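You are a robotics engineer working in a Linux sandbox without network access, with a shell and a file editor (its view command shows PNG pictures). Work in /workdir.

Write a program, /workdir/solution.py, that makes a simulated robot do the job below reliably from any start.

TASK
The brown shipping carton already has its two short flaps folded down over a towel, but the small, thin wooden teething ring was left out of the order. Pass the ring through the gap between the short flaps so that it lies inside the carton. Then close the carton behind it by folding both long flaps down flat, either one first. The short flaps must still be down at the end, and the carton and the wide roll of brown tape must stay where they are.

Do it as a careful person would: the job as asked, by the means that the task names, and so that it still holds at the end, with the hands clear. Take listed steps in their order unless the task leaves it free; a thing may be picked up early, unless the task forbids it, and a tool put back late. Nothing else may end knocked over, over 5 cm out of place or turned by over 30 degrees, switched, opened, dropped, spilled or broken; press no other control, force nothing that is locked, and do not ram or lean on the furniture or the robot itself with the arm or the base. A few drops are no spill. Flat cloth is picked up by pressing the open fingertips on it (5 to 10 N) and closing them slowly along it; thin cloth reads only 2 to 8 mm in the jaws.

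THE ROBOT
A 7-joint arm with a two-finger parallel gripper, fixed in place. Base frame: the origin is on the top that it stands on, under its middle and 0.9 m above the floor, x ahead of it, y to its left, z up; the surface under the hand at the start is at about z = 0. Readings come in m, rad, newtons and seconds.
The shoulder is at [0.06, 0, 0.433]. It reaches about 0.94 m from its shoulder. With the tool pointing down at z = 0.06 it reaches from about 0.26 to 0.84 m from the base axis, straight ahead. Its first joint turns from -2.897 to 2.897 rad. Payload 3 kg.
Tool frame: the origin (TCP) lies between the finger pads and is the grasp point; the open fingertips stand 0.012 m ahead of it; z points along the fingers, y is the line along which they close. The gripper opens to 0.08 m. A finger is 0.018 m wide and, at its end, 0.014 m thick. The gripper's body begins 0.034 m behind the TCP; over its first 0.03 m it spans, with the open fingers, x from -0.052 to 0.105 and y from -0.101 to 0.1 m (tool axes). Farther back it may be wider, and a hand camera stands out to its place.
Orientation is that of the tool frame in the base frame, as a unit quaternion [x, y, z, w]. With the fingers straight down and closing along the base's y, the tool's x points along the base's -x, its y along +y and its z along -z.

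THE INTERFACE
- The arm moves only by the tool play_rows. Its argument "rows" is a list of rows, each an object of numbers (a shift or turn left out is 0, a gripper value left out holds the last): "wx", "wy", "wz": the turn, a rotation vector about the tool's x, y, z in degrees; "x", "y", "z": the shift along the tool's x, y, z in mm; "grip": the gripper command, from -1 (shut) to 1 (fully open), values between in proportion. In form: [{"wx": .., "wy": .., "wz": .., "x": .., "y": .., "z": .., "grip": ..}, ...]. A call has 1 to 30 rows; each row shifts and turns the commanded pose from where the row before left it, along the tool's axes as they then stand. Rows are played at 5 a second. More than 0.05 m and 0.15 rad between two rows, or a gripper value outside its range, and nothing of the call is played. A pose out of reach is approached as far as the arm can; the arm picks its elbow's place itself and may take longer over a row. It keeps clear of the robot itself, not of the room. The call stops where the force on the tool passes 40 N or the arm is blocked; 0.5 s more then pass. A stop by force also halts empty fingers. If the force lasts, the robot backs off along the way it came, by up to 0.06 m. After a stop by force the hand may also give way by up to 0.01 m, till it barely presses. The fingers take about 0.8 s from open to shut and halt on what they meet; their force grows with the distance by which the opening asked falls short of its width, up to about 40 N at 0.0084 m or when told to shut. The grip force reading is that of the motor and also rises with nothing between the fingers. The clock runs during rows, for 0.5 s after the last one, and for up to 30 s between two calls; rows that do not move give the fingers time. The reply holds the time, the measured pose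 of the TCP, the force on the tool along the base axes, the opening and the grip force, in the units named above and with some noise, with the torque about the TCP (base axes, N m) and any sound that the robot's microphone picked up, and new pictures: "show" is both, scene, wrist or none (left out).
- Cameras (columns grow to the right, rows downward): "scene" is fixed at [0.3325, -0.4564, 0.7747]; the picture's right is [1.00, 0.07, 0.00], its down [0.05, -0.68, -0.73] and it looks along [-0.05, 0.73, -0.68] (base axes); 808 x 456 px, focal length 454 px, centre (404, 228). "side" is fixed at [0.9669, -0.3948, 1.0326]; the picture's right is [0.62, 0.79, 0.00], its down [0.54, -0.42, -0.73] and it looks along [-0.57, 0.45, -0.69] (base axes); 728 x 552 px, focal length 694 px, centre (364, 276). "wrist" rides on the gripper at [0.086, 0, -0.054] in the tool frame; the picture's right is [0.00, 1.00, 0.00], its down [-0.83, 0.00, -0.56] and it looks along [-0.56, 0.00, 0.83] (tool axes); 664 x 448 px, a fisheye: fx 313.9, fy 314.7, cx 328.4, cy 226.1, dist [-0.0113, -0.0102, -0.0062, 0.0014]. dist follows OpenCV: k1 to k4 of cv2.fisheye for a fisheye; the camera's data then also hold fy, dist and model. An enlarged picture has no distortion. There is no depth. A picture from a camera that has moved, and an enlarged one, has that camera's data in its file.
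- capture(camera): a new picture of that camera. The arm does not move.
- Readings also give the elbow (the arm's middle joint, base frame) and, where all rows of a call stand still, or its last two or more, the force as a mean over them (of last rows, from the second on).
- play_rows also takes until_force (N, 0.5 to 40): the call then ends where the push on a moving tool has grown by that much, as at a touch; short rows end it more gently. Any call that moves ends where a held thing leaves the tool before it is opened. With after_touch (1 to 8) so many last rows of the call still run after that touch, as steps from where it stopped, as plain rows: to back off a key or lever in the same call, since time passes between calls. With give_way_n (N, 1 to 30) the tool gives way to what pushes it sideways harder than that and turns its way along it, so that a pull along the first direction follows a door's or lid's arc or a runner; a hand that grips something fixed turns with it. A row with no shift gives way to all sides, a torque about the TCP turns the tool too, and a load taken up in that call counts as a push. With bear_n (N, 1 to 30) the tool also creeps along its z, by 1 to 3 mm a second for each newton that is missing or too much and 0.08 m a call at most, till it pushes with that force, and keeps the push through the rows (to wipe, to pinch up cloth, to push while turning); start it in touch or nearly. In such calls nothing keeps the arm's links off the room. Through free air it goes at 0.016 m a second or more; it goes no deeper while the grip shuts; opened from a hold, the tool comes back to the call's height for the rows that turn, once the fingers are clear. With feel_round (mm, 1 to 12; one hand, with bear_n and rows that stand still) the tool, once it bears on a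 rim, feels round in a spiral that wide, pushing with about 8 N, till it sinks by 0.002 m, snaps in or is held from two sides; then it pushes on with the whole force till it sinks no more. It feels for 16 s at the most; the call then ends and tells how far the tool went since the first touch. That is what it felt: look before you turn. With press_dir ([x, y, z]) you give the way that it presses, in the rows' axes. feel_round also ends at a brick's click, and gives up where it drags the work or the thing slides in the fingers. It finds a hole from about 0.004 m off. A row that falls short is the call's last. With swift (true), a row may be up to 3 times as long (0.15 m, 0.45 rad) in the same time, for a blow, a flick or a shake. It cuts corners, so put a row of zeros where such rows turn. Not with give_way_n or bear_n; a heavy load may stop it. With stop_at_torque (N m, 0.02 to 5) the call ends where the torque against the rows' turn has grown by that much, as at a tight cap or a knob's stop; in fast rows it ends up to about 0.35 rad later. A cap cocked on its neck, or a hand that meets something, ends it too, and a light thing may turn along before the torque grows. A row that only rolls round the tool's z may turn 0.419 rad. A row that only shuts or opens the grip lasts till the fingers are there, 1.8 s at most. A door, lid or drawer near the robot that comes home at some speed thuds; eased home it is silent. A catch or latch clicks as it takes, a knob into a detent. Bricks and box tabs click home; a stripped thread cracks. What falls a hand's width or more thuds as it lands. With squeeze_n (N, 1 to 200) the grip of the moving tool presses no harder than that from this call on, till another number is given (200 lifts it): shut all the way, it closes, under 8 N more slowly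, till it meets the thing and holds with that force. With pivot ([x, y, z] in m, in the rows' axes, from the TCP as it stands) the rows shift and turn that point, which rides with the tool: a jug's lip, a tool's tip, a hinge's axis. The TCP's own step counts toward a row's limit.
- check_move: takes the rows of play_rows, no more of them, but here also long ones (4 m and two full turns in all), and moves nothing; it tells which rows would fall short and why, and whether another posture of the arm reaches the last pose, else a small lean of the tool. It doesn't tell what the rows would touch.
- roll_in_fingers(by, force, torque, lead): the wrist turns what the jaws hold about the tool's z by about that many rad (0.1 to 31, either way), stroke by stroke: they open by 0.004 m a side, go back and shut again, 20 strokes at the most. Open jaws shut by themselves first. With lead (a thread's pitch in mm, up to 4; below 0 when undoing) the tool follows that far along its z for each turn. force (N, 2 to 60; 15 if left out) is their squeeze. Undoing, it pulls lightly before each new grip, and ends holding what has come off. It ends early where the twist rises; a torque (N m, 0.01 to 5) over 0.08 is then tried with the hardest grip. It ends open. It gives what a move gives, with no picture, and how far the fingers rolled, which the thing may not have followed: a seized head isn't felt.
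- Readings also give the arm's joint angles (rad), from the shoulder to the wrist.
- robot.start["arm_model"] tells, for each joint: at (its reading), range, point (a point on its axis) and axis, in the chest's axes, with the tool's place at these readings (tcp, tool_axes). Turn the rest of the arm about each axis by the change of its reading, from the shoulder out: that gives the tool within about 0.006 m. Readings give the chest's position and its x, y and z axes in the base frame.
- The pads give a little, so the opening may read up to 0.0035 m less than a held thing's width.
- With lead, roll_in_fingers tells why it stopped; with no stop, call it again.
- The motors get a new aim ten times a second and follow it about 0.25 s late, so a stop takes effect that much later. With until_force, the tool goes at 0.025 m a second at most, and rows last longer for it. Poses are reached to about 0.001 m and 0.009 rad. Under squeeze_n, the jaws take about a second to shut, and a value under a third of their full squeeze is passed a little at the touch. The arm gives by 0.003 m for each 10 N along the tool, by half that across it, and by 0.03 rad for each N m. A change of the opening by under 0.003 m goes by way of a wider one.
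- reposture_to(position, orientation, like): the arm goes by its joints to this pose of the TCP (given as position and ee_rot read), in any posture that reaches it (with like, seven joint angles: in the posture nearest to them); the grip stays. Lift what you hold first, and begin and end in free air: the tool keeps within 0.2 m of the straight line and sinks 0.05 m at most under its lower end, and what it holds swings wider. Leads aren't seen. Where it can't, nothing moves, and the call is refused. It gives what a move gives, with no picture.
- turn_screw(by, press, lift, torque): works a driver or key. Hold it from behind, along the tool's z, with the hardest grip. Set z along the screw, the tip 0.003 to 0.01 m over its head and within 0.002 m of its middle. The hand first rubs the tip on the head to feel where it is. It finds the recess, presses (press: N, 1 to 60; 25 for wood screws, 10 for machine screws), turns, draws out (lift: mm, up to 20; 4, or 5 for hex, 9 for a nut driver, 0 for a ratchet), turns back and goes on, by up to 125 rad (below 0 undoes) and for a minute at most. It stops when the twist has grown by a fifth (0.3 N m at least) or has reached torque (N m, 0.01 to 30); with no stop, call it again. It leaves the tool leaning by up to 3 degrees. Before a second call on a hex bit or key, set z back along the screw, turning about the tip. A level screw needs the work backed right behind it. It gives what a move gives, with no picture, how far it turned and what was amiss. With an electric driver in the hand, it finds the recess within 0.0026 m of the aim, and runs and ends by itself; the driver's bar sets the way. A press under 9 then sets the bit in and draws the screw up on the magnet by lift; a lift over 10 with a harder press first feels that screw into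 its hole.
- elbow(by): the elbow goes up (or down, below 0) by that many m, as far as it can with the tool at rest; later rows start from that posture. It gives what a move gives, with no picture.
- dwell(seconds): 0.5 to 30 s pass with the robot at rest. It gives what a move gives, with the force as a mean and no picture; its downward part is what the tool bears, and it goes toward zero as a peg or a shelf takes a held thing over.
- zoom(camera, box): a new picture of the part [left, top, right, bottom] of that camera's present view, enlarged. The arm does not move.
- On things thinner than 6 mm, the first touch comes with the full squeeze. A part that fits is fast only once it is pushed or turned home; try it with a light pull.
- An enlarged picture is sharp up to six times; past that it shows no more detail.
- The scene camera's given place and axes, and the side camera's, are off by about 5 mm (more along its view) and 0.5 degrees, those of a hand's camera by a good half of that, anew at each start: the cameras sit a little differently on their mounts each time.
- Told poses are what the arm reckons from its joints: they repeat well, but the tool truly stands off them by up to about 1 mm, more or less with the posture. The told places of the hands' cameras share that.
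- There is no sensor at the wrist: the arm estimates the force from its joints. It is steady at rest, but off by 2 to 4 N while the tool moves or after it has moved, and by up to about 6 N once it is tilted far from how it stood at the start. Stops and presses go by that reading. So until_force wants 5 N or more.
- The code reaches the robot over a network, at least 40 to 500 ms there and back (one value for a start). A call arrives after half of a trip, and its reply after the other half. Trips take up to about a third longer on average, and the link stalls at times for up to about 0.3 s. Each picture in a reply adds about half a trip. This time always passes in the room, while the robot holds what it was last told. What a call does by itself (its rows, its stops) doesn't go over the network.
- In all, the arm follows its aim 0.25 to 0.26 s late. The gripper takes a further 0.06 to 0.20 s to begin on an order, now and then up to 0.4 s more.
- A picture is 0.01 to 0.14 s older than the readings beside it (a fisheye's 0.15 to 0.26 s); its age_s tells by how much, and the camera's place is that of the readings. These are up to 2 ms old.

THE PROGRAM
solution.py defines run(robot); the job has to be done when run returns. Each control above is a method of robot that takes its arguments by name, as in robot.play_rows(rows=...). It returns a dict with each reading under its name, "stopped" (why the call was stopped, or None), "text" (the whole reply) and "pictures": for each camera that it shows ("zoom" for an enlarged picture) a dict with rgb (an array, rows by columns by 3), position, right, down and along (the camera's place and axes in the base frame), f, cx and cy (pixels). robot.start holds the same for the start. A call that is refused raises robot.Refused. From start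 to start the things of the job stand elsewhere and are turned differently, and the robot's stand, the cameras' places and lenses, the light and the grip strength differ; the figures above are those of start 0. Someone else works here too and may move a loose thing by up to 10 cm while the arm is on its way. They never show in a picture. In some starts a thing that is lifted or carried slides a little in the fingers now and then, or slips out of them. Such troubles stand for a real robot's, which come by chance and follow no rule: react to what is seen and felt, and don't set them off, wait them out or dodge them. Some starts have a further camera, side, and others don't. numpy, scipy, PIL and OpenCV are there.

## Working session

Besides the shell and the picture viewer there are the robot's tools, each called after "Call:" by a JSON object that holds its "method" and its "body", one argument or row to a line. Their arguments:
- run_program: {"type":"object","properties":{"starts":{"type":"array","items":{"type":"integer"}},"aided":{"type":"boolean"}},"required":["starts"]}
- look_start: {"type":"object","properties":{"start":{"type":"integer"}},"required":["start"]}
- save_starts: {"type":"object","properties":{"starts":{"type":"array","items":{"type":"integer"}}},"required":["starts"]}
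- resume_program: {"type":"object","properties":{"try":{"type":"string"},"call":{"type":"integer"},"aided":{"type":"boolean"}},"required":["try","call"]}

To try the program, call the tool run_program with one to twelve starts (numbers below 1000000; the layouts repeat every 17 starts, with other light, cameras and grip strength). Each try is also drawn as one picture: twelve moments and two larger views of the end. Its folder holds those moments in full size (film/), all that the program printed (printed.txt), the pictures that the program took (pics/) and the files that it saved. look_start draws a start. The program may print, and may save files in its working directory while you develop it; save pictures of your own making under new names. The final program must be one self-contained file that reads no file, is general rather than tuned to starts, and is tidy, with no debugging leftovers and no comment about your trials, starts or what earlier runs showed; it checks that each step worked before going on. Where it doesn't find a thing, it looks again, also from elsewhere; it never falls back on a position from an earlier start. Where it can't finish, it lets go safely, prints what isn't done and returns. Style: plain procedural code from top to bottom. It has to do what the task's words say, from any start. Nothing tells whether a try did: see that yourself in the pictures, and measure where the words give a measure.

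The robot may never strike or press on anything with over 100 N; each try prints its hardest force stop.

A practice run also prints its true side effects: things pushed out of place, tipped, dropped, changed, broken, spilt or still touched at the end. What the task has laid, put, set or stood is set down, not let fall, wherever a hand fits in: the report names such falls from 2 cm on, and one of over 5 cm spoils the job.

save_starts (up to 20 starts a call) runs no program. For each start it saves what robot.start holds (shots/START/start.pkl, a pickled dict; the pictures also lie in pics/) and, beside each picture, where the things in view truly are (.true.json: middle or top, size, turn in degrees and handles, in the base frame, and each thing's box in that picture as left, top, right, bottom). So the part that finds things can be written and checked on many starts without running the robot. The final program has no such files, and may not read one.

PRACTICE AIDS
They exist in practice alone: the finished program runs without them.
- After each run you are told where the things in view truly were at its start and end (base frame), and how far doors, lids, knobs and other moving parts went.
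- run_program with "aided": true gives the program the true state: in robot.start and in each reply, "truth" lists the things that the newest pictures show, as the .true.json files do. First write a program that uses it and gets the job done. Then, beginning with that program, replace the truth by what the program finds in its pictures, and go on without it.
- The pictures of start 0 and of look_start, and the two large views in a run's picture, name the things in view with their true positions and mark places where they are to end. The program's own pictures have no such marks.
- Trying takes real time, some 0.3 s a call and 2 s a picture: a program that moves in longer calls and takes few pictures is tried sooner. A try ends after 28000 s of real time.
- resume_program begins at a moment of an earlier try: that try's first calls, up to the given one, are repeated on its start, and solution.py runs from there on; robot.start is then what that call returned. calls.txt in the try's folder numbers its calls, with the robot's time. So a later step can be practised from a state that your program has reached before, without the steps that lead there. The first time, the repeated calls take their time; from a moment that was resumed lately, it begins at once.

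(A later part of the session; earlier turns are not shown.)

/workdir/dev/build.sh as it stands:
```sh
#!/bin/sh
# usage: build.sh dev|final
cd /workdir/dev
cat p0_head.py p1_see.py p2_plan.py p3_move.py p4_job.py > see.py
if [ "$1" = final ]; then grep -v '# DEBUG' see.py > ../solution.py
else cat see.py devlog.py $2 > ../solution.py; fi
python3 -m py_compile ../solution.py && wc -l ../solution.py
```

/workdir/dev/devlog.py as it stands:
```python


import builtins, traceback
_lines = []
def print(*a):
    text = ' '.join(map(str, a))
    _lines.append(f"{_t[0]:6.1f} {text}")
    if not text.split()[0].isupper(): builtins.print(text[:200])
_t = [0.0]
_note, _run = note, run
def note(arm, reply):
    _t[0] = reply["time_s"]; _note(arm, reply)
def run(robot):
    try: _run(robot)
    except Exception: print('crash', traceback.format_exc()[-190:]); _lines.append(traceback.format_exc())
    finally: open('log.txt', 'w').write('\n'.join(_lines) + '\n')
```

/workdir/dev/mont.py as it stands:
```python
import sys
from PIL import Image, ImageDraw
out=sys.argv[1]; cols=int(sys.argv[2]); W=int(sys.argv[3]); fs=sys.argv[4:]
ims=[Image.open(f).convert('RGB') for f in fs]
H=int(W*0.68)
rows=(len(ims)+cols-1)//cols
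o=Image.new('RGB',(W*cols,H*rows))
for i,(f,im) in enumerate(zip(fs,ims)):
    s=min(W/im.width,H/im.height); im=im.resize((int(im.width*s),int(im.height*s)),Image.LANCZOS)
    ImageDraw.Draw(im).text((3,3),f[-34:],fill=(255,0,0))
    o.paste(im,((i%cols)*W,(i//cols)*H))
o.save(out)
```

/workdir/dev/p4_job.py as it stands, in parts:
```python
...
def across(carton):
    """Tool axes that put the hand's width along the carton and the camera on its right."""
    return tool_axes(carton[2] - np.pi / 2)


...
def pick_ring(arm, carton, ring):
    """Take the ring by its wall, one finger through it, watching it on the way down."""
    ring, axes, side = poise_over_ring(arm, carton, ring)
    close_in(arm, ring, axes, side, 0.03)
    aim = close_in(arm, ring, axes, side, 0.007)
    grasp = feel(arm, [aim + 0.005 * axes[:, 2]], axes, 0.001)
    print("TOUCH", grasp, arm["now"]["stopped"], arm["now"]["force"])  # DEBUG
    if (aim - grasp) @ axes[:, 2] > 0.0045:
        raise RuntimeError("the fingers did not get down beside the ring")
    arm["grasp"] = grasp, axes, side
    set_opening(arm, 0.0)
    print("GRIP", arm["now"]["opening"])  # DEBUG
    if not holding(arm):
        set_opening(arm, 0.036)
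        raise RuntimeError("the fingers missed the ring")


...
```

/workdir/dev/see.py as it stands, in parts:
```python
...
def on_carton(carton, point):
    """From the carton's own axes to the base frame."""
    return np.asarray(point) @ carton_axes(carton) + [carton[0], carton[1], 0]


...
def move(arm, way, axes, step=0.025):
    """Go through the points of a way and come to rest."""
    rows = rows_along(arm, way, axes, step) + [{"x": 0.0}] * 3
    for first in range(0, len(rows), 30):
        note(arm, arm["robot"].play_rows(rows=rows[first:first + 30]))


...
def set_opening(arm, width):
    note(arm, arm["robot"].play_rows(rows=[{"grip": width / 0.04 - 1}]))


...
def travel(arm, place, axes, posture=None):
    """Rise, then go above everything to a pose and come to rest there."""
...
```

Call:
{"method": "run_program", "body": {
  "starts": [27,28,29,30,31,32,33,41,38,39]
}}

```text
start 27: the program ran to its end; ended at 111 s after 58 calls; force stops 0; side effects: none; picture: runs/008_start27/film.png
truly, at the start (base frame, m): wooden teething ring middle [0.509, 0.311, 0.005], turned 145.0 degrees; shipping carton middle [0.47, 0.541, 0.057], turned -135.0 degrees; shipping carton front long flap middle [0.396, 0.615, 0.159], turned to 104.0 degrees (shut 0.0, open 165.0); shipping carton back long flap middle [0.542, 0.469, 0.16], turned to 100.0 degrees (shut 0.0, open 165.0); shipping carton second short flap middle [0.408, 0.478, 0.112], turned to -0.0 degrees (shut 0.0, open 165.0); paper stop middle [0.138, 0.612, -0.071], slid to 0.0 (shut -0.5, open 0.5)
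truly, at the end (base frame, m): wooden teething ring middle [0.468, 0.576, 0.065], turned 143.0 degrees; shipping carton middle [0.47, 0.541, 0.057], turned -135.0 degrees; shipping carton front long flap middle [0.436, 0.575, 0.115], turned to -0.0 degrees (shut 0.0, open 165.0); shipping carton back long flap middle [0.504, 0.507, 0.115], turned to -0.0 degrees (shut 0.0, open 165.0); shipping carton second short flap middle [0.408, 0.479, 0.112], turned to -0.0 degrees (shut 0.0, open 165.0); shipping carton first short flap middle [0.533, 0.604, 0.112], turned to -0.0 degrees (shut 0.0, open 165.0); folded hand towel middle [0.47, 0.541, 0.033], turned -135.0 degrees
truly, parts that move: shipping carton front long flap turns from 0 (shut) to 165 (open) degrees: 104 at the start, -0 to 104 on the way, -0 at the end; shipping carton back long flap turns from 0 (shut) to 165 (open) degrees: 100 at the start, -0 to 100 on the way, -0 at the end; shipping carton second short flap turns from 0 (shut) to 165 (open) degrees: -0 at the start, -0 to -0 on the way, -0 at the end; paper stop slides from -500 (shut) to 500 (open) mm: 0 at the start, 0 to 0 on the way, 0 at the end; shipping carton first short flap turns from 0 (shut) to 165 (open) degrees: -0 at the start, -0 to -0 on the way, -0 at the end
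Done: the ring is in the carton and both long flaps are down.

start 28: the program ran to its end; ended at 116 s after 58 calls; force stops 0; side effects: none; picture: runs/008_start28/film.png
truly, at the start (base frame, m): wooden teething ring middle [0.38, 0.094, 0.005], turned 173.0 degrees; shipping carton middle [0.327, 0.327, 0.057], turned -135.0 degrees; shipping carton front long flap middle [0.253, 0.401, 0.159], turned to 104.0 degrees (shut 0.0, open 165.0); shipping carton back long flap middle [0.399, 0.256, 0.16], turned to 100.0 degrees (shut 0.0, open 165.0); shipping carton second short flap middle [0.265, 0.265, 0.112], turned to -0.0 degrees (shut 0.0, open 165.0); shipping carton first short flap middle [0.39, 0.39, 0.112], turned to -0.0 degrees (shut 0.0, open 165.0); folded hand towel middle [0.327, 0.327, 0.033], turned -135.0 degrees; parcel tape roll middle [0.589, 0.137, 0.024], turned -135.0 degrees
truly, at the end (base frame, m): wooden teething ring middle [0.292, 0.331, 0.065], turned -157.0 degrees; shipping carton middle [0.327, 0.327, 0.057], turned -135.0 degrees; shipping carton front long flap middle [0.293, 0.362, 0.115], turned to -0.0 degrees (shut 0.0, open 165.0); shipping carton back long flap middle [0.362, 0.293, 0.115], turned to -0.0 degrees (shut 0.0, open 165.0); shipping carton second short flap middle [0.265, 0.265, 0.112], turned to -0.0 degrees (shut 0.0, open 165.0); shipping carton first short flap middle [0.39, 0.39, 0.112], turned to -0.0 degrees (shut 0.0, open 165.0); folded hand towel middle [0.327, 0.327, 0.033], turned -135.0 degrees
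truly, parts that move: shipping carton front long flap turns from 0 (shut) to 165 (open) degrees: 104 at the start, -0 to 104.1 on the way, -0 at the end; shipping carton back long flap turns from 0 (shut) to 165 (open) degrees: 100 at the start, -0 to 100 on the way, -0 at the end; shipping carton second short flap turns from 0 (shut) to 165 (open) degrees: -0 at the start, -0 to -0 on the way, -0 at the end; shipping carton first short flap turns from 0 (shut) to 165 (open) degrees: -0 at the start, -0 to -0 on the way, -0 at the end
Done: the ring is in the carton and both long flaps are down.

start 29: the program ran to its end; ended at 101 s after 56 calls; force stops 0; side effects: none; picture: runs/008_start29/film.png
truly, at the start (base frame, m): wooden teething ring middle [0.629, 0.181, 0.005], turned 160.0 degrees; shipping carton middle [0.447, 0.518, 0.057], turned -135.0 degrees; shipping carton front long flap middle [0.373, 0.591, 0.159], turned to 104.0 degrees (shut 0.0, open 165.0); shipping carton back long flap middle [0.519, 0.446, 0.16], turned to 100.0 degrees (shut 0.0, open 165.0); shipping carton second short flap middle [0.384, 0.455, 0.112], turned to -0.0 degrees (shut 0.0, open 165.0); shipping carton first short flap middle [0.509, 0.58, 0.112], turned to -0.0 degrees (shut 0.0, open 165.0); folded hand towel middle [0.447, 0.518, 0.033], turned -135.0 degrees; parcel tape roll middle [0.709, 0.327, 0.024], turned -135.0 degrees
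truly, at the end (base frame, m): wooden teething ring middle [0.443, 0.552, 0.065], turned -169.0 degrees; shipping carton middle [0.447, 0.518, 0.057], turned -135.0 degrees; shipping carton front long flap middle [0.413, 0.552, 0.115], turned to -0.0 degrees (shut 0.0, open 165.0); shipping carton back long flap middle [0.481, 0.483, 0.115], turned to -0.0 degrees (shut 0.0, open 165.0); shipping carton second short flap middle [0.385, 0.455, 0.112], turned to -0.0 degrees (shut 0.0, open 165.0); shipping carton first short flap middle [0.509, 0.58, 0.112], turned to -0.0 degrees (shut 0.0, open 165.0); folded hand towel middle [0.447, 0.518, 0.033], turned -135.0 degrees
truly, parts that move: shipping carton front long flap turns from 0 (shut) to 165 (open) degrees: 104 at the start, -0 to 104 on the way, -0 at the end; shipping carton back long flap turns from 0 (shut) to 165 (open) degrees: 100 at the start, -0 to 100 on the way, -0 at the end; shipping carton second short flap turns from 0 (shut) to 165 (open) degrees: -0 at the start, -0 to -0 on the way, -0 at the end; shipping carton first short flap turns from 0 (shut) to 165 (open) degrees: -0 at the start, -0 to -0 on the way, -0 at the end
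Done: the ring is in the carton and both long flaps are down.

start 30: the program ran to its end; ended at 103 s after 56 calls; force stops 0; side effects: none; picture: runs/008_start30/film.png
truly, at the start (base frame, m): wooden teething ring middle [0.573, 0.048, 0.005], turned -154.0 degrees; shipping carton middle [0.405, 0.373, 0.057], turned -135.0 degrees; shipping carton front long flap middle [0.331, 0.447, 0.159], turned to 104.0 degrees (shut 0.0, open 165.0); shipping carton back long flap middle [0.477, 0.301, 0.16], turned to 100.0 degrees (shut 0.0, open 165.0); shipping carton second short flap middle [0.343, 0.31, 0.112], turned to -0.0 degrees (shut 0.0, open 165.0); parcel tape roll middle [0.667, 0.182, 0.024], turned -135.0 degrees
truly, at the end (base frame, m): wooden teething ring middle [0.401, 0.407, 0.065], turned -109.0 degrees; shipping carton middle [0.405, 0.373, 0.057], turned -135.0 degrees; shipping carton front long flap middle [0.371, 0.407, 0.115], turned to -0.0 degrees (shut 0.0, open 165.0); shipping carton back long flap middle [0.439, 0.339, 0.115], turned to -0.0 degrees (shut 0.0, open 165.0); shipping carton second short flap middle [0.343, 0.31, 0.112], turned to -0.0 degrees (shut 0.0, open 165.0); shipping carton first short flap middle [0.468, 0.435, 0.112], turned to -0.0 degrees (shut 0.0, open 165.0); folded hand towel middle [0.405, 0.373, 0.033], turned -135.0 degrees
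truly, parts that move: shipping carton front long flap turns from 0 (shut) to 165 (open) degrees: 104 at the start, -0 to 104 on the way, -0 at the end; shipping carton back long flap turns from 0 (shut) to 165 (open) degrees: 100 at the start, -0 to 100 on the way, -0 at the end; shipping carton second short flap turns from 0 (shut) to 165 (open) degrees: -0 at the start, -0 to -0 on the way, -0 at the end; shipping carton first short flap turns from 0 (shut) to 165 (open) degrees: -0 at the start, -0 to -0 on the way, -0 at the end
Done: the ring is in the carton and both long flaps are down.

start 31: the program ran to its end; ended at 112 s after 56 calls; force stops 0; side effects: none; picture: runs/008_start31/film.png
truly, at the start (base frame, m): wooden teething ring middle [0.561, 0.254, 0.005], turned -73.0 degrees; shipping carton middle [0.505, 0.506, 0.057], turned -135.0 degrees; shipping carton front long flap middle [0.432, 0.58, 0.159], turned to 104.0 degrees (shut 0.0, open 165.0); shipping carton back long flap middle [0.577, 0.434, 0.16], turned to 100.0 degrees (shut 0.0, open 165.0); shipping carton second short flap middle [0.443, 0.443, 0.112], turned to -0.0 degrees (shut 0.0, open 165.0)
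truly, at the end (base frame, m): wooden teething ring middle [0.503, 0.542, 0.065], turned -58.0 degrees; shipping carton middle [0.506, 0.506, 0.057], turned -135.0 degrees; shipping carton front long flap middle [0.471, 0.54, 0.115], turned to -0.0 degrees (shut 0.0, open 165.0); shipping carton back long flap middle [0.54, 0.472, 0.115], turned to -0.0 degrees (shut 0.0, open 165.0); shipping carton second short flap middle [0.443, 0.443, 0.112], turned to -0.0 degrees (shut 0.0, open 165.0); shipping carton first short flap middle [0.568, 0.568, 0.112], turned to -0.0 degrees (shut 0.0, open 165.0); folded hand towel middle [0.506, 0.506, 0.033], turned -135.0 degrees
truly, parts that move: shipping carton front long flap turns from 0 (shut) to 165 (open) degrees: 104 at the start, -0 to 104.1 on the way, -0 at the end; shipping carton back long flap turns from 0 (shut) to 165 (open) degrees: 100 at the start, -0 to 100 on the way, -0 at the end; shipping carton second short flap turns from 0 (shut) to 165 (open) degrees: -0 at the start, -0 to -0 on the way, -0 at the end; shipping carton first short flap turns from 0 (shut) to 165 (open) degrees: -0 at the start, -0 to -0 on the way, -0 at the end
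Done: the ring is in the carton and both long flaps are down.

start 32: the program ran to its end; ended at 145 s after 78 calls; force stops 1, the hardest at 40 N; side effects: none; picture: runs/008_start32/film.png
truly, at the start (base frame, m): wooden teething ring middle [0.566, 0.086, 0.005], turned 131.0 degrees; shipping carton middle [0.378, 0.471, 0.057], turned -135.0 degrees; shipping carton front long flap middle [0.304, 0.545, 0.159], turned to 104.0 degrees (shut 0.0, open 165.0); shipping carton back long flap middle [0.449, 0.399, 0.16], turned to 100.0 degrees (shut 0.0, open 165.0); shipping carton second short flap middle [0.315, 0.409, 0.112], turned to -0.0 degrees (shut 0.0, open 165.0)
truly, at the end (base frame, m): wooden teething ring middle [0.342, 0.474, 0.065], turned 166.0 degrees; shipping carton middle [0.378, 0.471, 0.057], turned -135.0 degrees; shipping carton front long flap middle [0.343, 0.505, 0.115], turned to -0.0 degrees (shut 0.0, open 165.0); shipping carton back long flap middle [0.412, 0.437, 0.115], turned to -0.0 degrees (shut 0.0, open 165.0); shipping carton second short flap middle [0.315, 0.409, 0.112], turned to -0.0 degrees (shut 0.0, open 165.0); shipping carton first short flap middle [0.44, 0.534, 0.112], turned to -0.0 degrees (shut 0.0, open 165.0); folded hand towel middle [0.378, 0.471, 0.033], turned -135.0 degrees
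truly, parts that move: shipping carton front long flap turns from 0 (shut) to 165 (open) degrees: 104 at the start, -0 to 104 on the way, -0 at the end; shipping carton back long flap turns from 0 (shut) to 165 (open) degrees: 100 at the start, -0 to 100 on the way, -0 at the end; shipping carton second short flap turns from 0 (shut) to 165 (open) degrees: -0 at the start, -0 to -0 on the way, -0 at the end; shipping carton first short flap turns from 0 (shut) to 165 (open) degrees: -0 at the start, -0 to -0 on the way, -0 at the end
Looking again, because the arm was stopped: stopped in row 1: the force on the tool passed its limit at 40 N (the readings are from after the stop); the commanded pose is now the measured one.
Done: the ring is in the carton and both long flaps are down.

start 33: the program ran to its end; ended at 94 s after 56 calls; force stops 0; side effects: none; picture: runs/008_start33/film.png
truly, at the start (base frame, m): wooden teething ring middle [0.651, -0.005, 0.005], turned -43.0 degrees; shipping carton middle [0.478, 0.371, 0.057], turned -135.0 degrees; shipping carton front long flap middle [0.404, 0.444, 0.159], turned to 104.0 degrees (shut 0.0, open 165.0); shipping carton back long flap middle [0.55, 0.299, 0.16], turned to 100.0 degrees (shut 0.0, open 165.0); shipping carton second short flap middle [0.415, 0.308, 0.112], turned to -0.0 degrees (shut 0.0, open 165.0)
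truly, at the end (base frame, m): wooden teething ring middle [0.443, 0.372, 0.065], turned 5.0 degrees; shipping carton middle [0.478, 0.371, 0.057], turned -135.0 degrees; shipping carton front long flap middle [0.444, 0.405, 0.115], turned to -0.0 degrees (shut 0.0, open 165.0); shipping carton back long flap middle [0.512, 0.337, 0.115], turned to -0.0 degrees (shut 0.0, open 165.0); shipping carton second short flap middle [0.416, 0.308, 0.112], turned to -0.0 degrees (shut 0.0, open 165.0); shipping carton first short flap middle [0.54, 0.433, 0.112], turned to -0.0 degrees (shut 0.0, open 165.0); folded hand towel middle [0.478, 0.371, 0.033], turned -135.0 degrees
truly, parts that move: shipping carton front long flap turns from 0 (shut) to 165 (open) degrees: 104 at the start, -0 to 104 on the way, -0 at the end; shipping carton back long flap turns from 0 (shut) to 165 (open) degrees: 100 at the start, -0 to 100 on the way, -0 at the end; shipping carton second short flap turns from 0 (shut) to 165 (open) degrees: -0 at the start, -0 to -0 on the way, -0 at the end; shipping carton first short flap turns from 0 (shut) to 165 (open) degrees: -0 at the start, -0 to -0 on the way, -0 at the end
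Done: the ring is in the carton and both long flaps are down.

start 41: the program ran to its end; ended at 127 s after 58 calls; force stops 0; side effects: none; picture: runs/008_start41/film.png
truly, at the start (base frame, m): wooden teething ring middle [0.549, 0.148, 0.005], turned 137.0 degrees; shipping carton middle [0.484, 0.364, 0.057], turned -135.0 degrees; shipping carton front long flap middle [0.41, 0.438, 0.159], turned to 104.0 degrees (shut 0.0, open 165.0); shipping carton back long flap middle [0.556, 0.293, 0.16], turned to 100.0 degrees (shut 0.0, open 165.0); shipping carton second short flap middle [0.422, 0.302, 0.112], turned to -0.0 degrees (shut 0.0, open 165.0); shipping carton first short flap middle [0.547, 0.427, 0.112], turned to -0.0 degrees (shut 0.0, open 165.0); folded hand towel middle [0.484, 0.364, 0.033], turned -135.0 degrees
truly, at the end (base frame, m): wooden teething ring middle [0.481, 0.399, 0.065], turned 142.0 degrees; shipping carton middle [0.484, 0.364, 0.057], turned -135.0 degrees; shipping carton front long flap middle [0.45, 0.398, 0.115], turned to -0.0 degrees (shut 0.0, open 165.0); shipping carton back long flap middle [0.519, 0.33, 0.115], turned to -0.0 degrees (shut 0.0, open 165.0); shipping carton second short flap middle [0.422, 0.302, 0.112], turned to -0.0 degrees (shut 0.0, open 165.0); shipping carton first short flap middle [0.547, 0.427, 0.112], turned to -0.0 degrees (shut 0.0, open 165.0); folded hand towel middle [0.484, 0.364, 0.033], turned -135.0 degrees
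truly, parts that move: shipping carton front long flap turns from 0 (shut) to 165 (open) degrees: 104 at the start, -0 to 104.1 on the way, -0 at the end; shipping carton back long flap turns from 0 (shut) to 165 (open) degrees: 100 at the start, -0 to 100 on the way, -0 at the end; shipping carton second short flap turns from 0 (shut) to 165 (open) degrees: -0 at the start, -0 to -0 on the way, -0 at the end; shipping carton first short flap turns from 0 (shut) to 165 (open) degrees: -0 at the start, -0 to -0 on the way, -0 at the end
Done: the ring is in the carton and both long flaps are down.

start 38: the program ran to its end; ended at 127 s after 56 calls; force stops 0; side effects: none; picture: runs/008_start38/film.png
truly, at the start (base frame, m): wooden teething ring middle [0.45, 0.132, 0.005], turned 119.0 degrees; shipping carton middle [0.438, 0.34, 0.057], turned -135.0 degrees; shipping carton front long flap middle [0.364, 0.414, 0.159], turned to 104.0 degrees (shut 0.0, open 165.0); shipping carton back long flap middle [0.509, 0.269, 0.16], turned to 100.0 degrees (shut 0.0, open 165.0); shipping carton second short flap middle [0.375, 0.278, 0.112], turned to -0.0 degrees (shut 0.0, open 165.0); shipping carton first short flap middle [0.5, 0.403, 0.112], turned to -0.0 degrees (shut 0.0, open 165.0); folded hand towel middle [0.438, 0.34, 0.033], turned -135.0 degrees; parcel tape roll middle [0.699, 0.149, 0.024], turned -135.0 degrees
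truly, at the end (base frame, m): wooden teething ring middle [0.436, 0.375, 0.065], turned 109.0 degrees; shipping carton middle [0.438, 0.34, 0.057], turned -135.0 degrees; shipping carton front long flap middle [0.403, 0.374, 0.115], turned to -0.0 degrees (shut 0.0, open 165.0); shipping carton back long flap middle [0.472, 0.306, 0.115], turned to -0.0 degrees (shut 0.0, open 165.0); shipping carton second short flap middle [0.375, 0.278, 0.112], turned to -0.0 degrees (shut 0.0, open 165.0); shipping carton first short flap middle [0.5, 0.403, 0.112], turned to -0.0 degrees (shut 0.0, open 165.0); folded hand towel middle [0.438, 0.34, 0.033], turned -135.0 degrees
truly, parts that move: shipping carton front long flap turns from 0 (shut) to 165 (open) degrees: 104 at the start, -0 to 104.1 on the way, -0 at the end; shipping carton back long flap turns from 0 (shut) to 165 (open) degrees: 100 at the start, -0 to 100 on the way, -0 at the end; shipping carton second short flap turns from 0 (shut) to 165 (open) degrees: -0 at the start, -0 to -0 on the way, -0 at the end; shipping carton first short flap turns from 0 (shut) to 165 (open) degrees: -0 at the start, -0 to -0 on the way, -0 at the end
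Done: the ring is in the carton and both long flaps are down.

start 39: the program ran to its end; ended at 111 s after 56 calls; force stops 0; side effects: none; picture: runs/008_start39/film.png
truly, at the start (base frame, m): wooden teething ring middle [0.355, -0.028, 0.005], turned 150.0 degrees; shipping carton middle [0.317, 0.247, 0.057], turned -135.0 degrees; shipping carton front long flap middle [0.244, 0.321, 0.159], turned to 104.0 degrees (shut 0.0, open 165.0); shipping carton back long flap middle [0.389, 0.175, 0.16], turned to 100.0 degrees (shut 0.0, open 165.0); parcel tape roll middle [0.579, 0.056, 0.024], turned -135.0 degrees
truly, at the end (base frame, m): wooden teething ring middle [0.314, 0.283, 0.065], turned -15.0 degrees; shipping carton middle [0.318, 0.247, 0.057], turned -135.0 degrees; shipping carton front long flap middle [0.283, 0.281, 0.115], turned to -0.0 degrees (shut 0.0, open 165.0); shipping carton back long flap middle [0.352, 0.213, 0.115], turned to -0.0 degrees (shut 0.0, open 165.0); shipping carton second short flap middle [0.255, 0.184, 0.112], turned to -0.0 degrees (shut 0.0, open 165.0); shipping carton first short flap middle [0.38, 0.309, 0.112], turned to -0.0 degrees (shut 0.0, open 165.0); folded hand towel middle [0.318, 0.247, 0.033], turned -135.0 degrees
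truly, parts that move: shipping carton front long flap turns from 0 (shut) to 165 (open) degrees: 104 at the start, -0 to 104.1 on the way, -0 at the end; shipping carton back long flap turns from 0 (shut) to 165 (open) degrees: 100 at the start, -0 to 100 on the way, -0 at the end; shipping carton second short flap turns from 0 (shut) to 165 (open) degrees: -0 at the start, -0 to -0 on the way, -0 at the end; shipping carton first short flap turns from 0 (shut) to 165 (open) degrees: -0 at the start, -0 to -0 on the way, -0 at the end
Done: the ring is in the carton and both long flaps are down.
```

```bash
cd /workdir/runs; cut -c1-170 008_start32/log.txt | head -24; sed -n 17,30p 008_start32/calls.txt | tr '\n' ';'; for s in 27 28 29 30 31 33 41 38 39; do echo; echo -n "$s "; grep -E "TOUCH|DOWN|PRESS|ROOM" 008_start$s/log.txt | sed 's/stopped in row.*got//; s/\[\[.*//' | cut -c8-130 | tr '\n' ' '; done
```

```text
   8.1 SURVEY [  0.3773   0.4722  44.7984 104.3827 100.806 ] [ 5.8 -0.7 -0.5 -2.4  0.1  0. ]
   8.1 RING [0.564 0.088 0.005]
  15.2 OVERVIEW [0.566 0.088 0.005] 1.03
  17.4 PLAN [(240, 1, 0, 0.0, 28), (240, -1, 0, 0.0, 28), (225, 1, 0, 0.0, 28)] [ 0.18  0.13  0.    2.24 -0.    0.78 -1.65]
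  22.4 SEEN [0.5667 0.088  0.005 ] 1.05 [ 0.17  0.13  0.    2.23  0.    0.78 -1.65]
  25.7 ROOM [0.028] [[ 0.159  0.579  0.014  2.21  -0.019  0.354 -1.639]]
  25.7 SEEN [0.5653 0.088  0.005 ] 1.05 [ 0.16  0.58  0.01  2.21 -0.02  0.35 -1.64]
  27.8 SEEN [0.566  0.0867 0.005 ] 1.03 [ 0.17  0.77  0.01  2.14 -0.04  0.24 -1.62]
  29.4 TOUCH [0.5901 0.0932 0.0123] stopped in row 12: the force on the tool changed by as much as was asked; the commanded pose now lies on the row's line, as far along 
  33.3 Looking again, because the arm was stopped: stopped in row 1: the force on the tool passed its limit at 40 N (the readings are from after the stop); the commanded 
  47.6 SURVEY [  0.377    0.4722  44.781  104.0994 100.9738] [ 5.9 -0.9 -0.3 -2.4  0.1  0. ]
  47.6 RING [0.566 0.088 0.005]
  55.0 OVERVIEW [0.568 0.088 0.005] 1.02
  56.2 PLAN [(240, 1, 0, 0.0, 28), (240, -1, 0, 0.0, 28), (225, 1, 0, 0.0, 28)] [ 0.18  0.13  0.    2.23 -0.    0.78 -1.65]
  60.8 SEEN [0.568  0.0873 0.005 ] 1.04 [ 0.2   0.13 -0.03  2.23  0.    0.78 -1.66]
  64.0 ROOM [0.028] [[ 1.760e-01  5.810e-01 -2.000e-03  2.211e+00  3.000e-03  3.510e-01
  -1.655e+00]]
  64.0 SEEN [0.5673 0.0873 0.005 ] 1.05 [ 0.18  0.58 -0.    2.21  0.    0.35 -1.66]
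  66.1 SEEN [0.568 0.086 0.005] 1.04 [ 0.17  0.77  0.    2.13 -0.01  0.24 -1.64]
  67.8 TOUCH [0.5933 0.0917 0.012 ] stopped in row 11: the force on the tool changed by as much as was asked; the commanded pose now lies on the row's line, as far along 
  71.8 GRIP 0.011
  79.3 FOLLOW [ 0.3761  0.4727 44.8249] True
  83.0 FOLLOW [ 0.3765  0.4718 44.8592] True
  84.8 GAP 0.0886 None [-0.1, -0.7, 1.2] 0.0108
17 27.9 s capture;18 29.4 s play_rows;19 32.4 s play_rows;20 33.3 s play_rows;21 34.9 s dwell;22 38.6 s play_rows;23 41.4 s reposture_to;24 42.5 s dwell;25 42.6 s capture;26 46.5 s reposture_to;27 47.6 s dwell;28 47.7 s capture;29 53.9 s reposture_to;30 55.0 s dwell;
27 ROOM [0.028]  TOUCH [0.4922 0.2923 0.0123]  [-0.7, -1.8, -0.1] DOWN [0.451, 0.5594, 0.079]  [0.5, -2.0, 2.3] 0.0111 PRESS [0.4913, 0.5184, 0.129]  [-1.3, -1.4, 1.8] PRESS [0.4456, 0.5639, 0.129]  [-2.0, -1.1, 1.5] 
28 ROOM [0.0238628]  TOUCH [0.4023 0.1018 0.0132]  [0.7, 0.0, 0.1] DOWN [0.308, 0.3471, 0.0785]  [1.3, -0.5, 0.3] 0.0109 PRESS [0.3487, 0.3049, 0.1284]  [0.2, 0.8, -0.1] PRESS [0.303, 0.3508, 0.1285]  [0.2, -1.2, 0.8] 
29 ROOM [0.02792557]  TOUCH [0.6029 0.1747 0.0128]  [-0.1, -0.2, 0.4] DOWN [0.426, 0.5351, 0.0792]  [0.4, -1.0, -0.1] 0.0108 PRESS [0.4672, 0.4964, 0.1295]  [0.5, 0.5, 2.1] PRESS [0.4212, 0.5421, 0.1295]  [-1.6, -0.1, 1.2] 
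30 ROOM [0.028]  TOUCH [0.5457 0.0483 0.0123]  [0.1, 0.4, 1.4] DOWN [0.3846, 0.3912, 0.079]  [-0.7, -0.1, 2.1] 0.011 PRESS [0.4263, 0.35, 0.1289]  [-1.6, 0.3, 1.2] PRESS [0.3808, 0.3963, 0.1288]  [-1.0, 0.4, 0.9] 
31 ROOM [0.028]  TOUCH [0.5391 0.242  0.0116]  [-0.4, 1.1, -0.4] DOWN [0.4863, 0.5247, 0.0778]  [0.1, 0.3, -0.5] 0.0106 PRESS [0.5272, 0.4845, 0.1281]  [0.4, 0.5, 0.0] PRESS [0.4814, 0.5288, 0.1276]  [0.0, 0.7, -0.2] 
33 ROOM [0.028]  TOUCH [ 0.6749 -0.0058  0.0125]  [1.7, -0.8, 1.6] DOWN [0.4591, 0.3884, 0.0791]  [1.7, -0.9, 0.9] 0.011 PRESS [0.5006, 0.3474, 0.129]  [1.3, -0.9, -1.1] PRESS [0.454, 0.3931, 0.1291]  [0.6, -0.8, 1.2] 
41 ROOM [0.028]  TOUCH [0.5302 0.1299 0.0131]  [2.6, 0.6, 3.0] DOWN [0.4642, 0.3824, 0.0788]  [-0.3, 0.4, -0.3] 0.0112 PRESS [0.5051, 0.3409, 0.1286]  [1.8, -1.1, 1.9] PRESS [0.4596, 0.3862, 0.1288]  [2.6, 1.0, 2.4] 
38 ROOM [0.02174141]  TOUCH [0.4373 0.1132 0.0133]  [1.1, 1.4, -0.9] DOWN [0.4181, 0.3582, 0.0787]  [1.4, -0.7, 0.3] 0.0112 PRESS [0.4592, 0.3183, 0.1287]  [0.5, -1.6, -1.8] PRESS [0.414, 0.3649, 0.1289]  [2.1, 1.3, 0.9] 
39 ROOM [0.028]  TOUCH [ 0.3802 -0.0169  0.0144]  [0.2, -0.7, -1.3] DOWN [0.2987, 0.265, 0.079]  [-0.1, -0.4, 0.9] 0.0113 PRESS [0.3415, 0.2242, 0.129]  [0.7, -0.1, 0.4] PRESS [0.2959, 0.2697, 0.1289]  [1.2, -0.1, 0.2] 
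```

```bash
cd /workdir; cp solution.py dev/last_dev.py; cat > solution.py <<'E'
def show(tag, r): print(tag, r['position'], r['force'], r['torque'], r['opening'], r['gripper_force'], (r['stopped'] or '')[:60])
def run(robot):
    show('start', robot.start)
    show('grip', robot.play_rows(rows=[{'grip': -1.0}], show='wrist'))
    show('dwell', robot.dwell(seconds=0.5))
E
```

```text
(no output)
```

Call:
{"method": "resume_program", "body": {
  "try": "008_start32",
  "call": 19
}}

```text
start 32: the program ran to its end; ended at 35 s after 2 calls; force stops 1, the hardest at 40 N; side effects: none; picture: runs/009_start32/film.png
truly, at the start (base frame, m): wooden teething ring middle [0.566, 0.086, 0.005], turned 131.0 degrees; shipping carton middle [0.378, 0.471, 0.057], turned -135.0 degrees; shipping carton front long flap middle [0.304, 0.545, 0.159], turned to 104.0 degrees (shut 0.0, open 165.0); shipping carton back long flap middle [0.449, 0.399, 0.16], turned to 100.0 degrees (shut 0.0, open 165.0); shipping carton second short flap middle [0.315, 0.409, 0.112], turned to -0.0 degrees (shut 0.0, open 165.0)
truly, at the end (base frame, m): wooden teething ring middle [0.568, 0.086, 0.005], turned 131.0 degrees; shipping carton middle [0.378, 0.471, 0.057], turned -135.0 degrees; shipping carton front long flap middle [0.304, 0.545, 0.159], turned to 104.0 degrees (shut 0.0, open 165.0); shipping carton back long flap middle [0.449, 0.399, 0.16], turned to 100.0 degrees (shut 0.0, open 165.0); parcel tape roll middle [0.639, 0.28, 0.024], turned -135.0 degrees; shipping carton second short flap middle [0.315, 0.409, 0.112], turned to -0.0 degrees (shut 0.0, open 165.0); folded hand towel middle [0.378, 0.471, 0.033], turned -135.0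 degrees
truly, parts that move: shipping carton front long flap turns from 0 (shut) to 165 (open) degrees: 104 at the start, 104 to 104 on the way, 104 at the end; shipping carton back long flap turns from 0 (shut) to 165 (open) degrees: 100 at the start, 100 to 100 on the way, 100 at the end; shipping carton second short flap turns from 0 (shut) to 165 (open) degrees: -0 at the start, -0 to -0 on the way, -0 at the end; shipping carton first short flap turns from 0 (shut) to 165 (open) degrees: -0 at the start, -0 to -0 on the way, -0 at the end
start [0.5904, 0.0933, 0.0122] [0.5, -1.7, 0.6] [0.17, 0.06, -0.11] 0.0356 0.1 stopped in row 12: the force on the tool changed by as much 
grip [0.5896, 0.0929, 0.0131] [0.6, 1.0, 2.1] [0.03, -0.01, -0.14] 0.0317 0.0 stopped in row 1: the force on the tool passed its limit at 
dwell [0.5893, 0.0927, 0.0121] [2.7, 0.2, 0.3] [0.03, 0.28, -0.11] 0.0317 0.0
```

```bash
cd /workdir; cat > solution.py <<'E'
def show(tag, r): print(tag, r['position'], r['force'], r['opening'], r['gripper_force'], (r['stopped'] or '')[:60])
def run(robot):
    show('up', robot.play_rows(rows=[{'z': -1.0}, {'z': 0.0}]))
    show('grip', robot.play_rows(rows=[{'grip': -1.0}]))
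    show('lift', robot.play_rows(rows=[{'z': -20.0}] * 4, show='wrist'))
E
```

```text
(no output)
```

Call:
{"method": "resume_program", "body": {
  "try": "008_start32",
  "call": 19
}}

```text
start 32: the program ran to its end; ended at 36 s after 3 calls; force stops 0; side effects: teething ring is still touched; picture: runs/010_start32/film.png
truly, at the start (base frame, m): wooden teething ring middle [0.566, 0.086, 0.005], turned 131.0 degrees; shipping carton middle [0.378, 0.471, 0.057], turned -135.0 degrees; shipping carton front long flap middle [0.304, 0.545, 0.159], turned to 104.0 degrees (shut 0.0, open 165.0); shipping carton back long flap middle [0.449, 0.399, 0.16], turned to 100.0 degrees (shut 0.0, open 165.0); shipping carton second short flap middle [0.315, 0.409, 0.112], turned to -0.0 degrees (shut 0.0, open 165.0)
truly, at the end (base frame, m): wooden teething ring middle [0.567, 0.087, 0.086], turned 132.0 degrees; shipping carton middle [0.378, 0.471, 0.057], turned -135.0 degrees; shipping carton front long flap middle [0.304, 0.545, 0.159], turned to 104.0 degrees (shut 0.0, open 165.0); shipping carton back long flap middle [0.449, 0.399, 0.16], turned to 100.0 degrees (shut 0.0, open 165.0); parcel tape roll middle [0.639, 0.28, 0.024], turned -135.0 degrees; shipping carton second short flap middle [0.315, 0.409, 0.112], turned to -0.0 degrees (shut 0.0, open 165.0); folded hand towel middle [0.378, 0.471, 0.033], turned -135.0 degrees
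truly, parts that move: shipping carton front long flap turns from 0 (shut) to 165 (open) degrees: 104 at the start, 104 to 104 on the way, 104 at the end; shipping carton back long flap turns from 0 (shut) to 165 (open) degrees: 100 at the start, 100 to 100 on the way, 100 at the end; shipping carton second short flap turns from 0 (shut) to 165 (open) degrees: -0 at the start, -0 to -0 on the way, -0 at the end
up [0.5901, 0.0931, 0.0131] [0.2, 0.9, 1.0] 0.0356 0.0 
grip [0.5901, 0.0931, 0.0131] [1.0, 1.3, 0.7] 0.011 27.8 
lift [0.5894, 0.0935, 0.0936] [1.8, 0.1, 0.3] 0.011 28.0
```

```bash
cd /workdir; cp dev/last_dev.py solution.py; ls runs/010_start32/pics; cd dev; python3 mont.py /tmp/a.png 2 664 ../runs/009_start32/pics/$(ls ../runs/009_start32/pics | grep wrist.png | tail -1) ../runs/010_start32/pics/$(ls ../runs/010_start32/pics | grep wrist.png | tail -1)
```

```text
029_wrist.json
029_wrist.png
```

View /tmp/a.png

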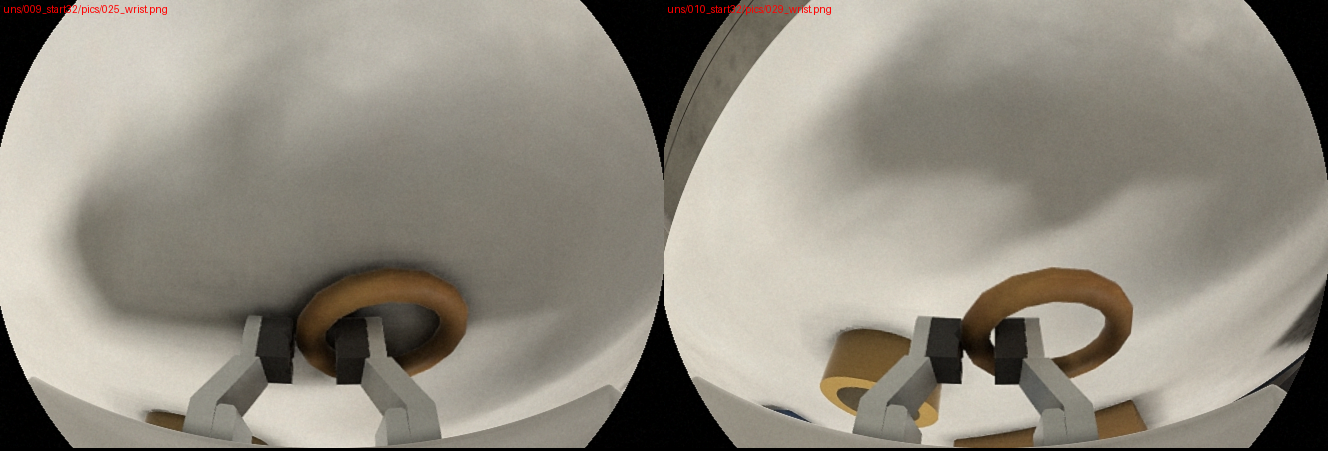

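```bash
cd /workdir/dev
python3 - <<'E'
s = open('p4_job.py').read()
s = s.replace('''    arm["grasp"] = grasp, axes, side
''', '''    arm["grasp"] = grasp, axes, side
    move(arm, [grasp - 0.001 * axes[:, 2]], axes)  # lets the fingertips close without scraping
''')
open('p4_job.py', 'w').write(s)
E
cat > fault1.py <<'E'

_insert = insert_ring
_done = []
def insert_ring(arm, carton):
    if _done: return _insert(arm, carton)
    _done.append(1)
    x = round(arm["grasp"][0][0], 2)
    case = 0 if x < 0.53 else 1 if x < 0.62 else 2 if x < 0.68 else 3
    spot = [[0.085, 0.02, 0.135], [0.0, -0.06, 0.30], [-0.018, 0.0, 0.28], [-0.08, -0.2, 0.25]][case]
    spot[0] += 0.025 * arm["grasp"][2] * (case != 2)
    travel(arm, on_carton(carton, [spot[0], spot[1], 0.3]), across(carton))
    move(arm, [on_carton(carton, spot)], across(carton))
    set_opening(arm, 0.03)
    raise RuntimeError(f"test drop {case}")
E
./build.sh dev fault1.py
```

```text
800 ../solution.py
```

Call:
{"method": "run_program", "body": {
  "starts": [0,13,8,6],
  "aided": true
}}

```text
start 0: the program ran to its end; ended at 153 s after 87 calls; force stops 0; side effects: none; picture: runs/011_start0/film.png
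truly, at the start (base frame, m): wooden teething ring middle [0.489, -0.025, 0.005], turned 3.0 degrees; shipping carton middle [0.311, 0.382, 0.057], turned -135.0 degrees; shipping carton front long flap middle [0.237, 0.456, 0.159], turned to 104.0 degrees (shut 0.0, open 165.0); shipping carton back long flap middle [0.383, 0.31, 0.16], turned to 100.0 degrees (shut 0.0, open 165.0); shipping carton second short flap middle [0.249, 0.319, 0.112], turned to -0.0 degrees (shut 0.0, open 165.0)
truly, at the end (base frame, m): wooden teething ring middle [0.276, 0.384, 0.065], turned 35.0 degrees; shipping carton middle [0.311, 0.382, 0.057], turned -135.0 degrees; shipping carton front long flap middle [0.277, 0.416, 0.115], turned to -0.0 degrees (shut 0.0, open 165.0); shipping carton back long flap middle [0.345, 0.348, 0.115], turned to -0.0 degrees (shut 0.0, open 165.0); shipping carton second short flap middle [0.249, 0.32, 0.112], turned to -0.0 degrees (shut 0.0, open 165.0); shipping carton first short flap middle [0.374, 0.445, 0.112], turned to -0.0 degrees (shut 0.0, open 165.0); folded hand towel middle [0.311, 0.382, 0.033], turned -135.0 degrees
truly, parts that move: shipping carton front long flap turns from 0 (shut) to 165 (open) degrees: 104 at the start, -0 to 104.1 on the way, -0 at the end; shipping carton back long flap turns from 0 (shut) to 165 (open) degrees: 100 at the start, -0 to 100 on the way, -0 at the end; shipping carton second short flap turns from 0 (shut) to 165 (open) degrees: -0 at the start, -0 to -0 on the way, -0 at the end; shipping carton first short flap turns from 0 (shut) to 165 (open) degrees: -0 at the start, -0 to -0 on the way, -0 at the end
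Looking again, because test drop 0.
Done: the ring is in the carton and both long flaps are down.

start 13: the program ran to its end; ended at 92 s after 52 calls; force stops 0; side effects: none; picture: runs/011_start13/film.png
truly, at the start (base frame, m): wooden teething ring middle [0.573, 0.048, 0.005], turned -154.0 degrees; shipping carton middle [0.405, 0.373, 0.057], turned -135.0 degrees; shipping carton front long flap middle [0.331, 0.447, 0.159], turned to 104.0 degrees (shut 0.0, open 165.0); shipping carton back long flap middle [0.477, 0.301, 0.16], turned to 100.0 degrees (shut 0.0, open 165.0); shipping carton second short flap middle [0.343, 0.31, 0.112], turned to -0.0 degrees (shut 0.0, open 165.0); shipping carton first short flap middle [0.468, 0.435, 0.112], turned to -0.0 degrees (shut 0.0, open 165.0); folded hand towel middle [0.405, 0.373, 0.033], turned -135.0 degrees
truly, at the end (base frame, m): wooden teething ring middle [0.446, 0.33, 0.065], turned -108.0 degrees; shipping carton middle [0.405, 0.373, 0.057], turned -135.0 degrees; shipping carton front long flap middle [0.371, 0.407, 0.115], turned to -0.0 degrees (shut 0.0, open 165.0); shipping carton back long flap middle [0.439, 0.339, 0.115], turned to -0.0 degrees (shut 0.0, open 165.0); shipping carton second short flap middle [0.343, 0.31, 0.112], turned to -0.0 degrees (shut 0.0, open 165.0); shipping carton first short flap middle [0.468, 0.435, 0.112], turned to -0.0 degrees (shut 0.0, open 165.0); folded hand towel middle [0.405, 0.373, 0.033], turned -135.0 degrees
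truly, parts that move: shipping carton front long flap turns from 0 (shut) to 165 (open) degrees: 104 at the start, -0 to 104 on the way, -0 at the end; shipping carton back long flap turns from 0 (shut) to 165 (open) degrees: 100 at the start, -0 to 100 on the way, -0 at the end; shipping carton second short flap turns from 0 (shut) to 165 (open) degrees: -0 at the start, -0 to -0 on the way, -0 at the end; shipping carton first short flap turns from 0 (shut) to 165 (open) degrees: -0 at the start, -0 to -0 on the way, -0 at the end
Looking again, because test drop 1.
Done: the ring is in the carton and both long flaps are down.

start 8: the program ran to its end; ended at 95 s after 52 calls; force stops 0; side effects: none; picture: runs/011_start8/film.png
truly, at the start (base frame, m): wooden teething ring middle [0.626, 0.168, 0.005], turned -155.0 degrees; shipping carton middle [0.471, 0.542, 0.057], turned -135.0 degrees; shipping carton front long flap middle [0.397, 0.615, 0.159], turned to 104.0 degrees (shut 0.0, open 165.0); shipping carton back long flap middle [0.543, 0.47, 0.16], turned to 100.0 degrees (shut 0.0, open 165.0)
truly, at the end (base frame, m): wooden teething ring middle [0.451, 0.525, 0.065], turned 31.0 degrees; shipping carton middle [0.471, 0.542, 0.057], turned -135.0 degrees; shipping carton front long flap middle [0.437, 0.576, 0.115], turned to -0.0 degrees (shut 0.0, open 165.0); shipping carton back long flap middle [0.505, 0.508, 0.115], turned to -0.0 degrees (shut 0.0, open 165.0); shipping carton second short flap middle [0.409, 0.479, 0.112], turned to -0.0 degrees (shut 0.0, open 165.0); shipping carton first short flap middle [0.533, 0.604, 0.112], turned to -0.0 degrees (shut 0.0, open 165.0); folded hand towel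 middle [0.471, 0.542, 0.033], turned -135.0 degrees
truly, parts that move: shipping carton front long flap turns from 0 (shut) to 165 (open) degrees: 104 at the start, -0 to 104 on the way, -0 at the end; shipping carton back long flap turns from 0 (shut) to 165 (open) degrees: 100 at the start, -0 to 100 on the way, -0 at the end; shipping carton second short flap turns from 0 (shut) to 165 (open) degrees: -0 at the start, -0 to -0 on the way, -0 at the end; shipping carton first short flap turns from 0 (shut) to 165 (open) degrees: -0 at the start, -0 to -0 on the way, -0 at the end
Looking again, because test drop 2.
Done: the ring is in the carton and both long flaps are down.

start 6: the program ran to its end; ended at 174 s after 87 calls; force stops 0; side effects: none; picture: runs/011_start6/film.png
truly, at the start (base frame, m): wooden teething ring middle [0.692, 0.038, 0.005], turned 83.0 degrees; shipping carton middle [0.499, 0.429, 0.057], turned -135.0 degrees; shipping carton front long flap middle [0.425, 0.502, 0.159], turned to 104.0 degrees (shut 0.0, open 165.0); shipping carton back long flap middle [0.571, 0.357, 0.16], turned to 100.0 degrees (shut 0.0, open 165.0)
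truly, at the end (base frame, m): wooden teething ring middle [0.452, 0.439, 0.065], turned -99.0 degrees; shipping carton middle [0.499, 0.428, 0.057], turned -135.0 degrees; shipping carton front long flap middle [0.465, 0.463, 0.115], turned to -0.0 degrees (shut 0.0, open 165.0); shipping carton back long flap middle [0.533, 0.394, 0.115], turned to -0.0 degrees (shut 0.0, open 165.0); shipping carton second short flap middle [0.437, 0.366, 0.112], turned to -0.0 degrees (shut 0.0, open 165.0); shipping carton first short flap middle [0.562, 0.491, 0.112], turned to -0.0 degrees (shut 0.0, open 165.0); folded hand towel middle [0.499, 0.428, 0.033], turned -135.0 degrees
truly, parts that move: shipping carton front long flap turns from 0 (shut) to 165 (open) degrees: 104 at the start, -0 to 104.1 on the way, -0 at the end; shipping carton back long flap turns from 0 (shut) to 165 (open) degrees: 100 at the start, -0 to 100 on the way, -0 at the end; shipping carton second short flap turns from 0 (shut) to 165 (open) degrees: -0 at the start, -0 to -0 on the way, -0 at the end; shipping carton first short flap turns from 0 (shut) to 165 (open) degrees: -0 at the start, -0 to -0 on the way, -0 at the end
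Looking again, because test drop 3.
Done: the ring is in the carton and both long flaps are down.
```

```bash
cd /workdir; dev/build.sh dev; cd runs; for s in 0 6; do grep -E "RING|OVERV|PLAN|SEEN|ROOM|TOUCH|GRIP|GAP|DOWN" 011_start$s/log.txt | sed 's/stopped in row.*got//; s/\[\[.*//' | cut -c1-120 | tail -12; done
```

```text
786 ../solution.py
  58.7 RING [0.3549 0.4604 0.118 ]
  66.0 OVERVIEW [0.3549 0.4584 0.118 ] 0.68
  67.2 PLAN [(285, 1, 0, 0.0, 23), (255, -1, 0, 0.0, 23), (300, 1, -7, 0.0, 25)] [ 1.    0.07  0.    1.99  0.    1.08 -1
  72.4 SEEN [0.3562 0.4577 0.118 ] 0.77 [ 0.87  0.07  0.13  1.99 -0.01  1.08 -1.62]
  75.7 ROOM [0.02155165] 
  75.7 SEEN [0.3556 0.4577 0.118 ] 0.62 [ 0.96  0.37  0.04  2.15 -0.03  0.62 -1.6 ]
  77.8 SEEN [0.3549 0.457  0.118 ] 0.58 [ 0.94  0.53  0.05  2.13 -0.04  0.48 -1.6 ]
  79.5 TOUCH [0.3671 0.4789 0.1263]  [-0.3, -0.2, 3.1]
  85.0 GRIP 0.0109
  94.8 GAP 0.0885 None [-0.1, -1.0, 1.8] 0.0105
  94.8 DOWN [0.2927, 0.4008, 0.0795]  [-0.4, -0.4, 2.0] 0.0105
 112.7 RING [0.2766 0.3847 0.065 ]
  59.5 RING [0.598 0.242 0.005]
  69.1 OVERVIEW [0.598 0.25  0.005] 1.04
  70.8 PLAN [(120, 1, 21, -0.75, 28), (105, 1, 21, -1.0, 27), (135, 1, 21, -1.0, 28)] [-0.18  0.81  0.62  1.33 -0.24  1.
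  79.9 SEEN [0.5973 0.2487 0.005 ] 1.04 [-0.18  0.81  0.62  1.33 -0.24  1.43  0.68]
  83.5 ROOM [0.028] 
  83.5 SEEN [0.5973 0.2493 0.005 ] 1.04 [-0.17  0.94  0.55  1.66 -0.31  0.99  0.73]
  86.0 SEEN [0.5967 0.25   0.005 ] 0.91 [-0.14  1.04  0.51  1.68 -0.36  0.86  0.76]
  88.2 TOUCH [0.5945 0.2249 0.015 ]  [1.2, -1.6, 0.2]
  93.7 GRIP 0.0109
 108.8 GAP 0.0882 None [-0.7, 0.5, 3.2] 0.0092
 108.8 DOWN [0.4795, 0.4493, 0.0801]  [-1.4, -0.5, 2.6] 0.0088
 128.6 RING [0.4537 0.441  0.065 ]
```

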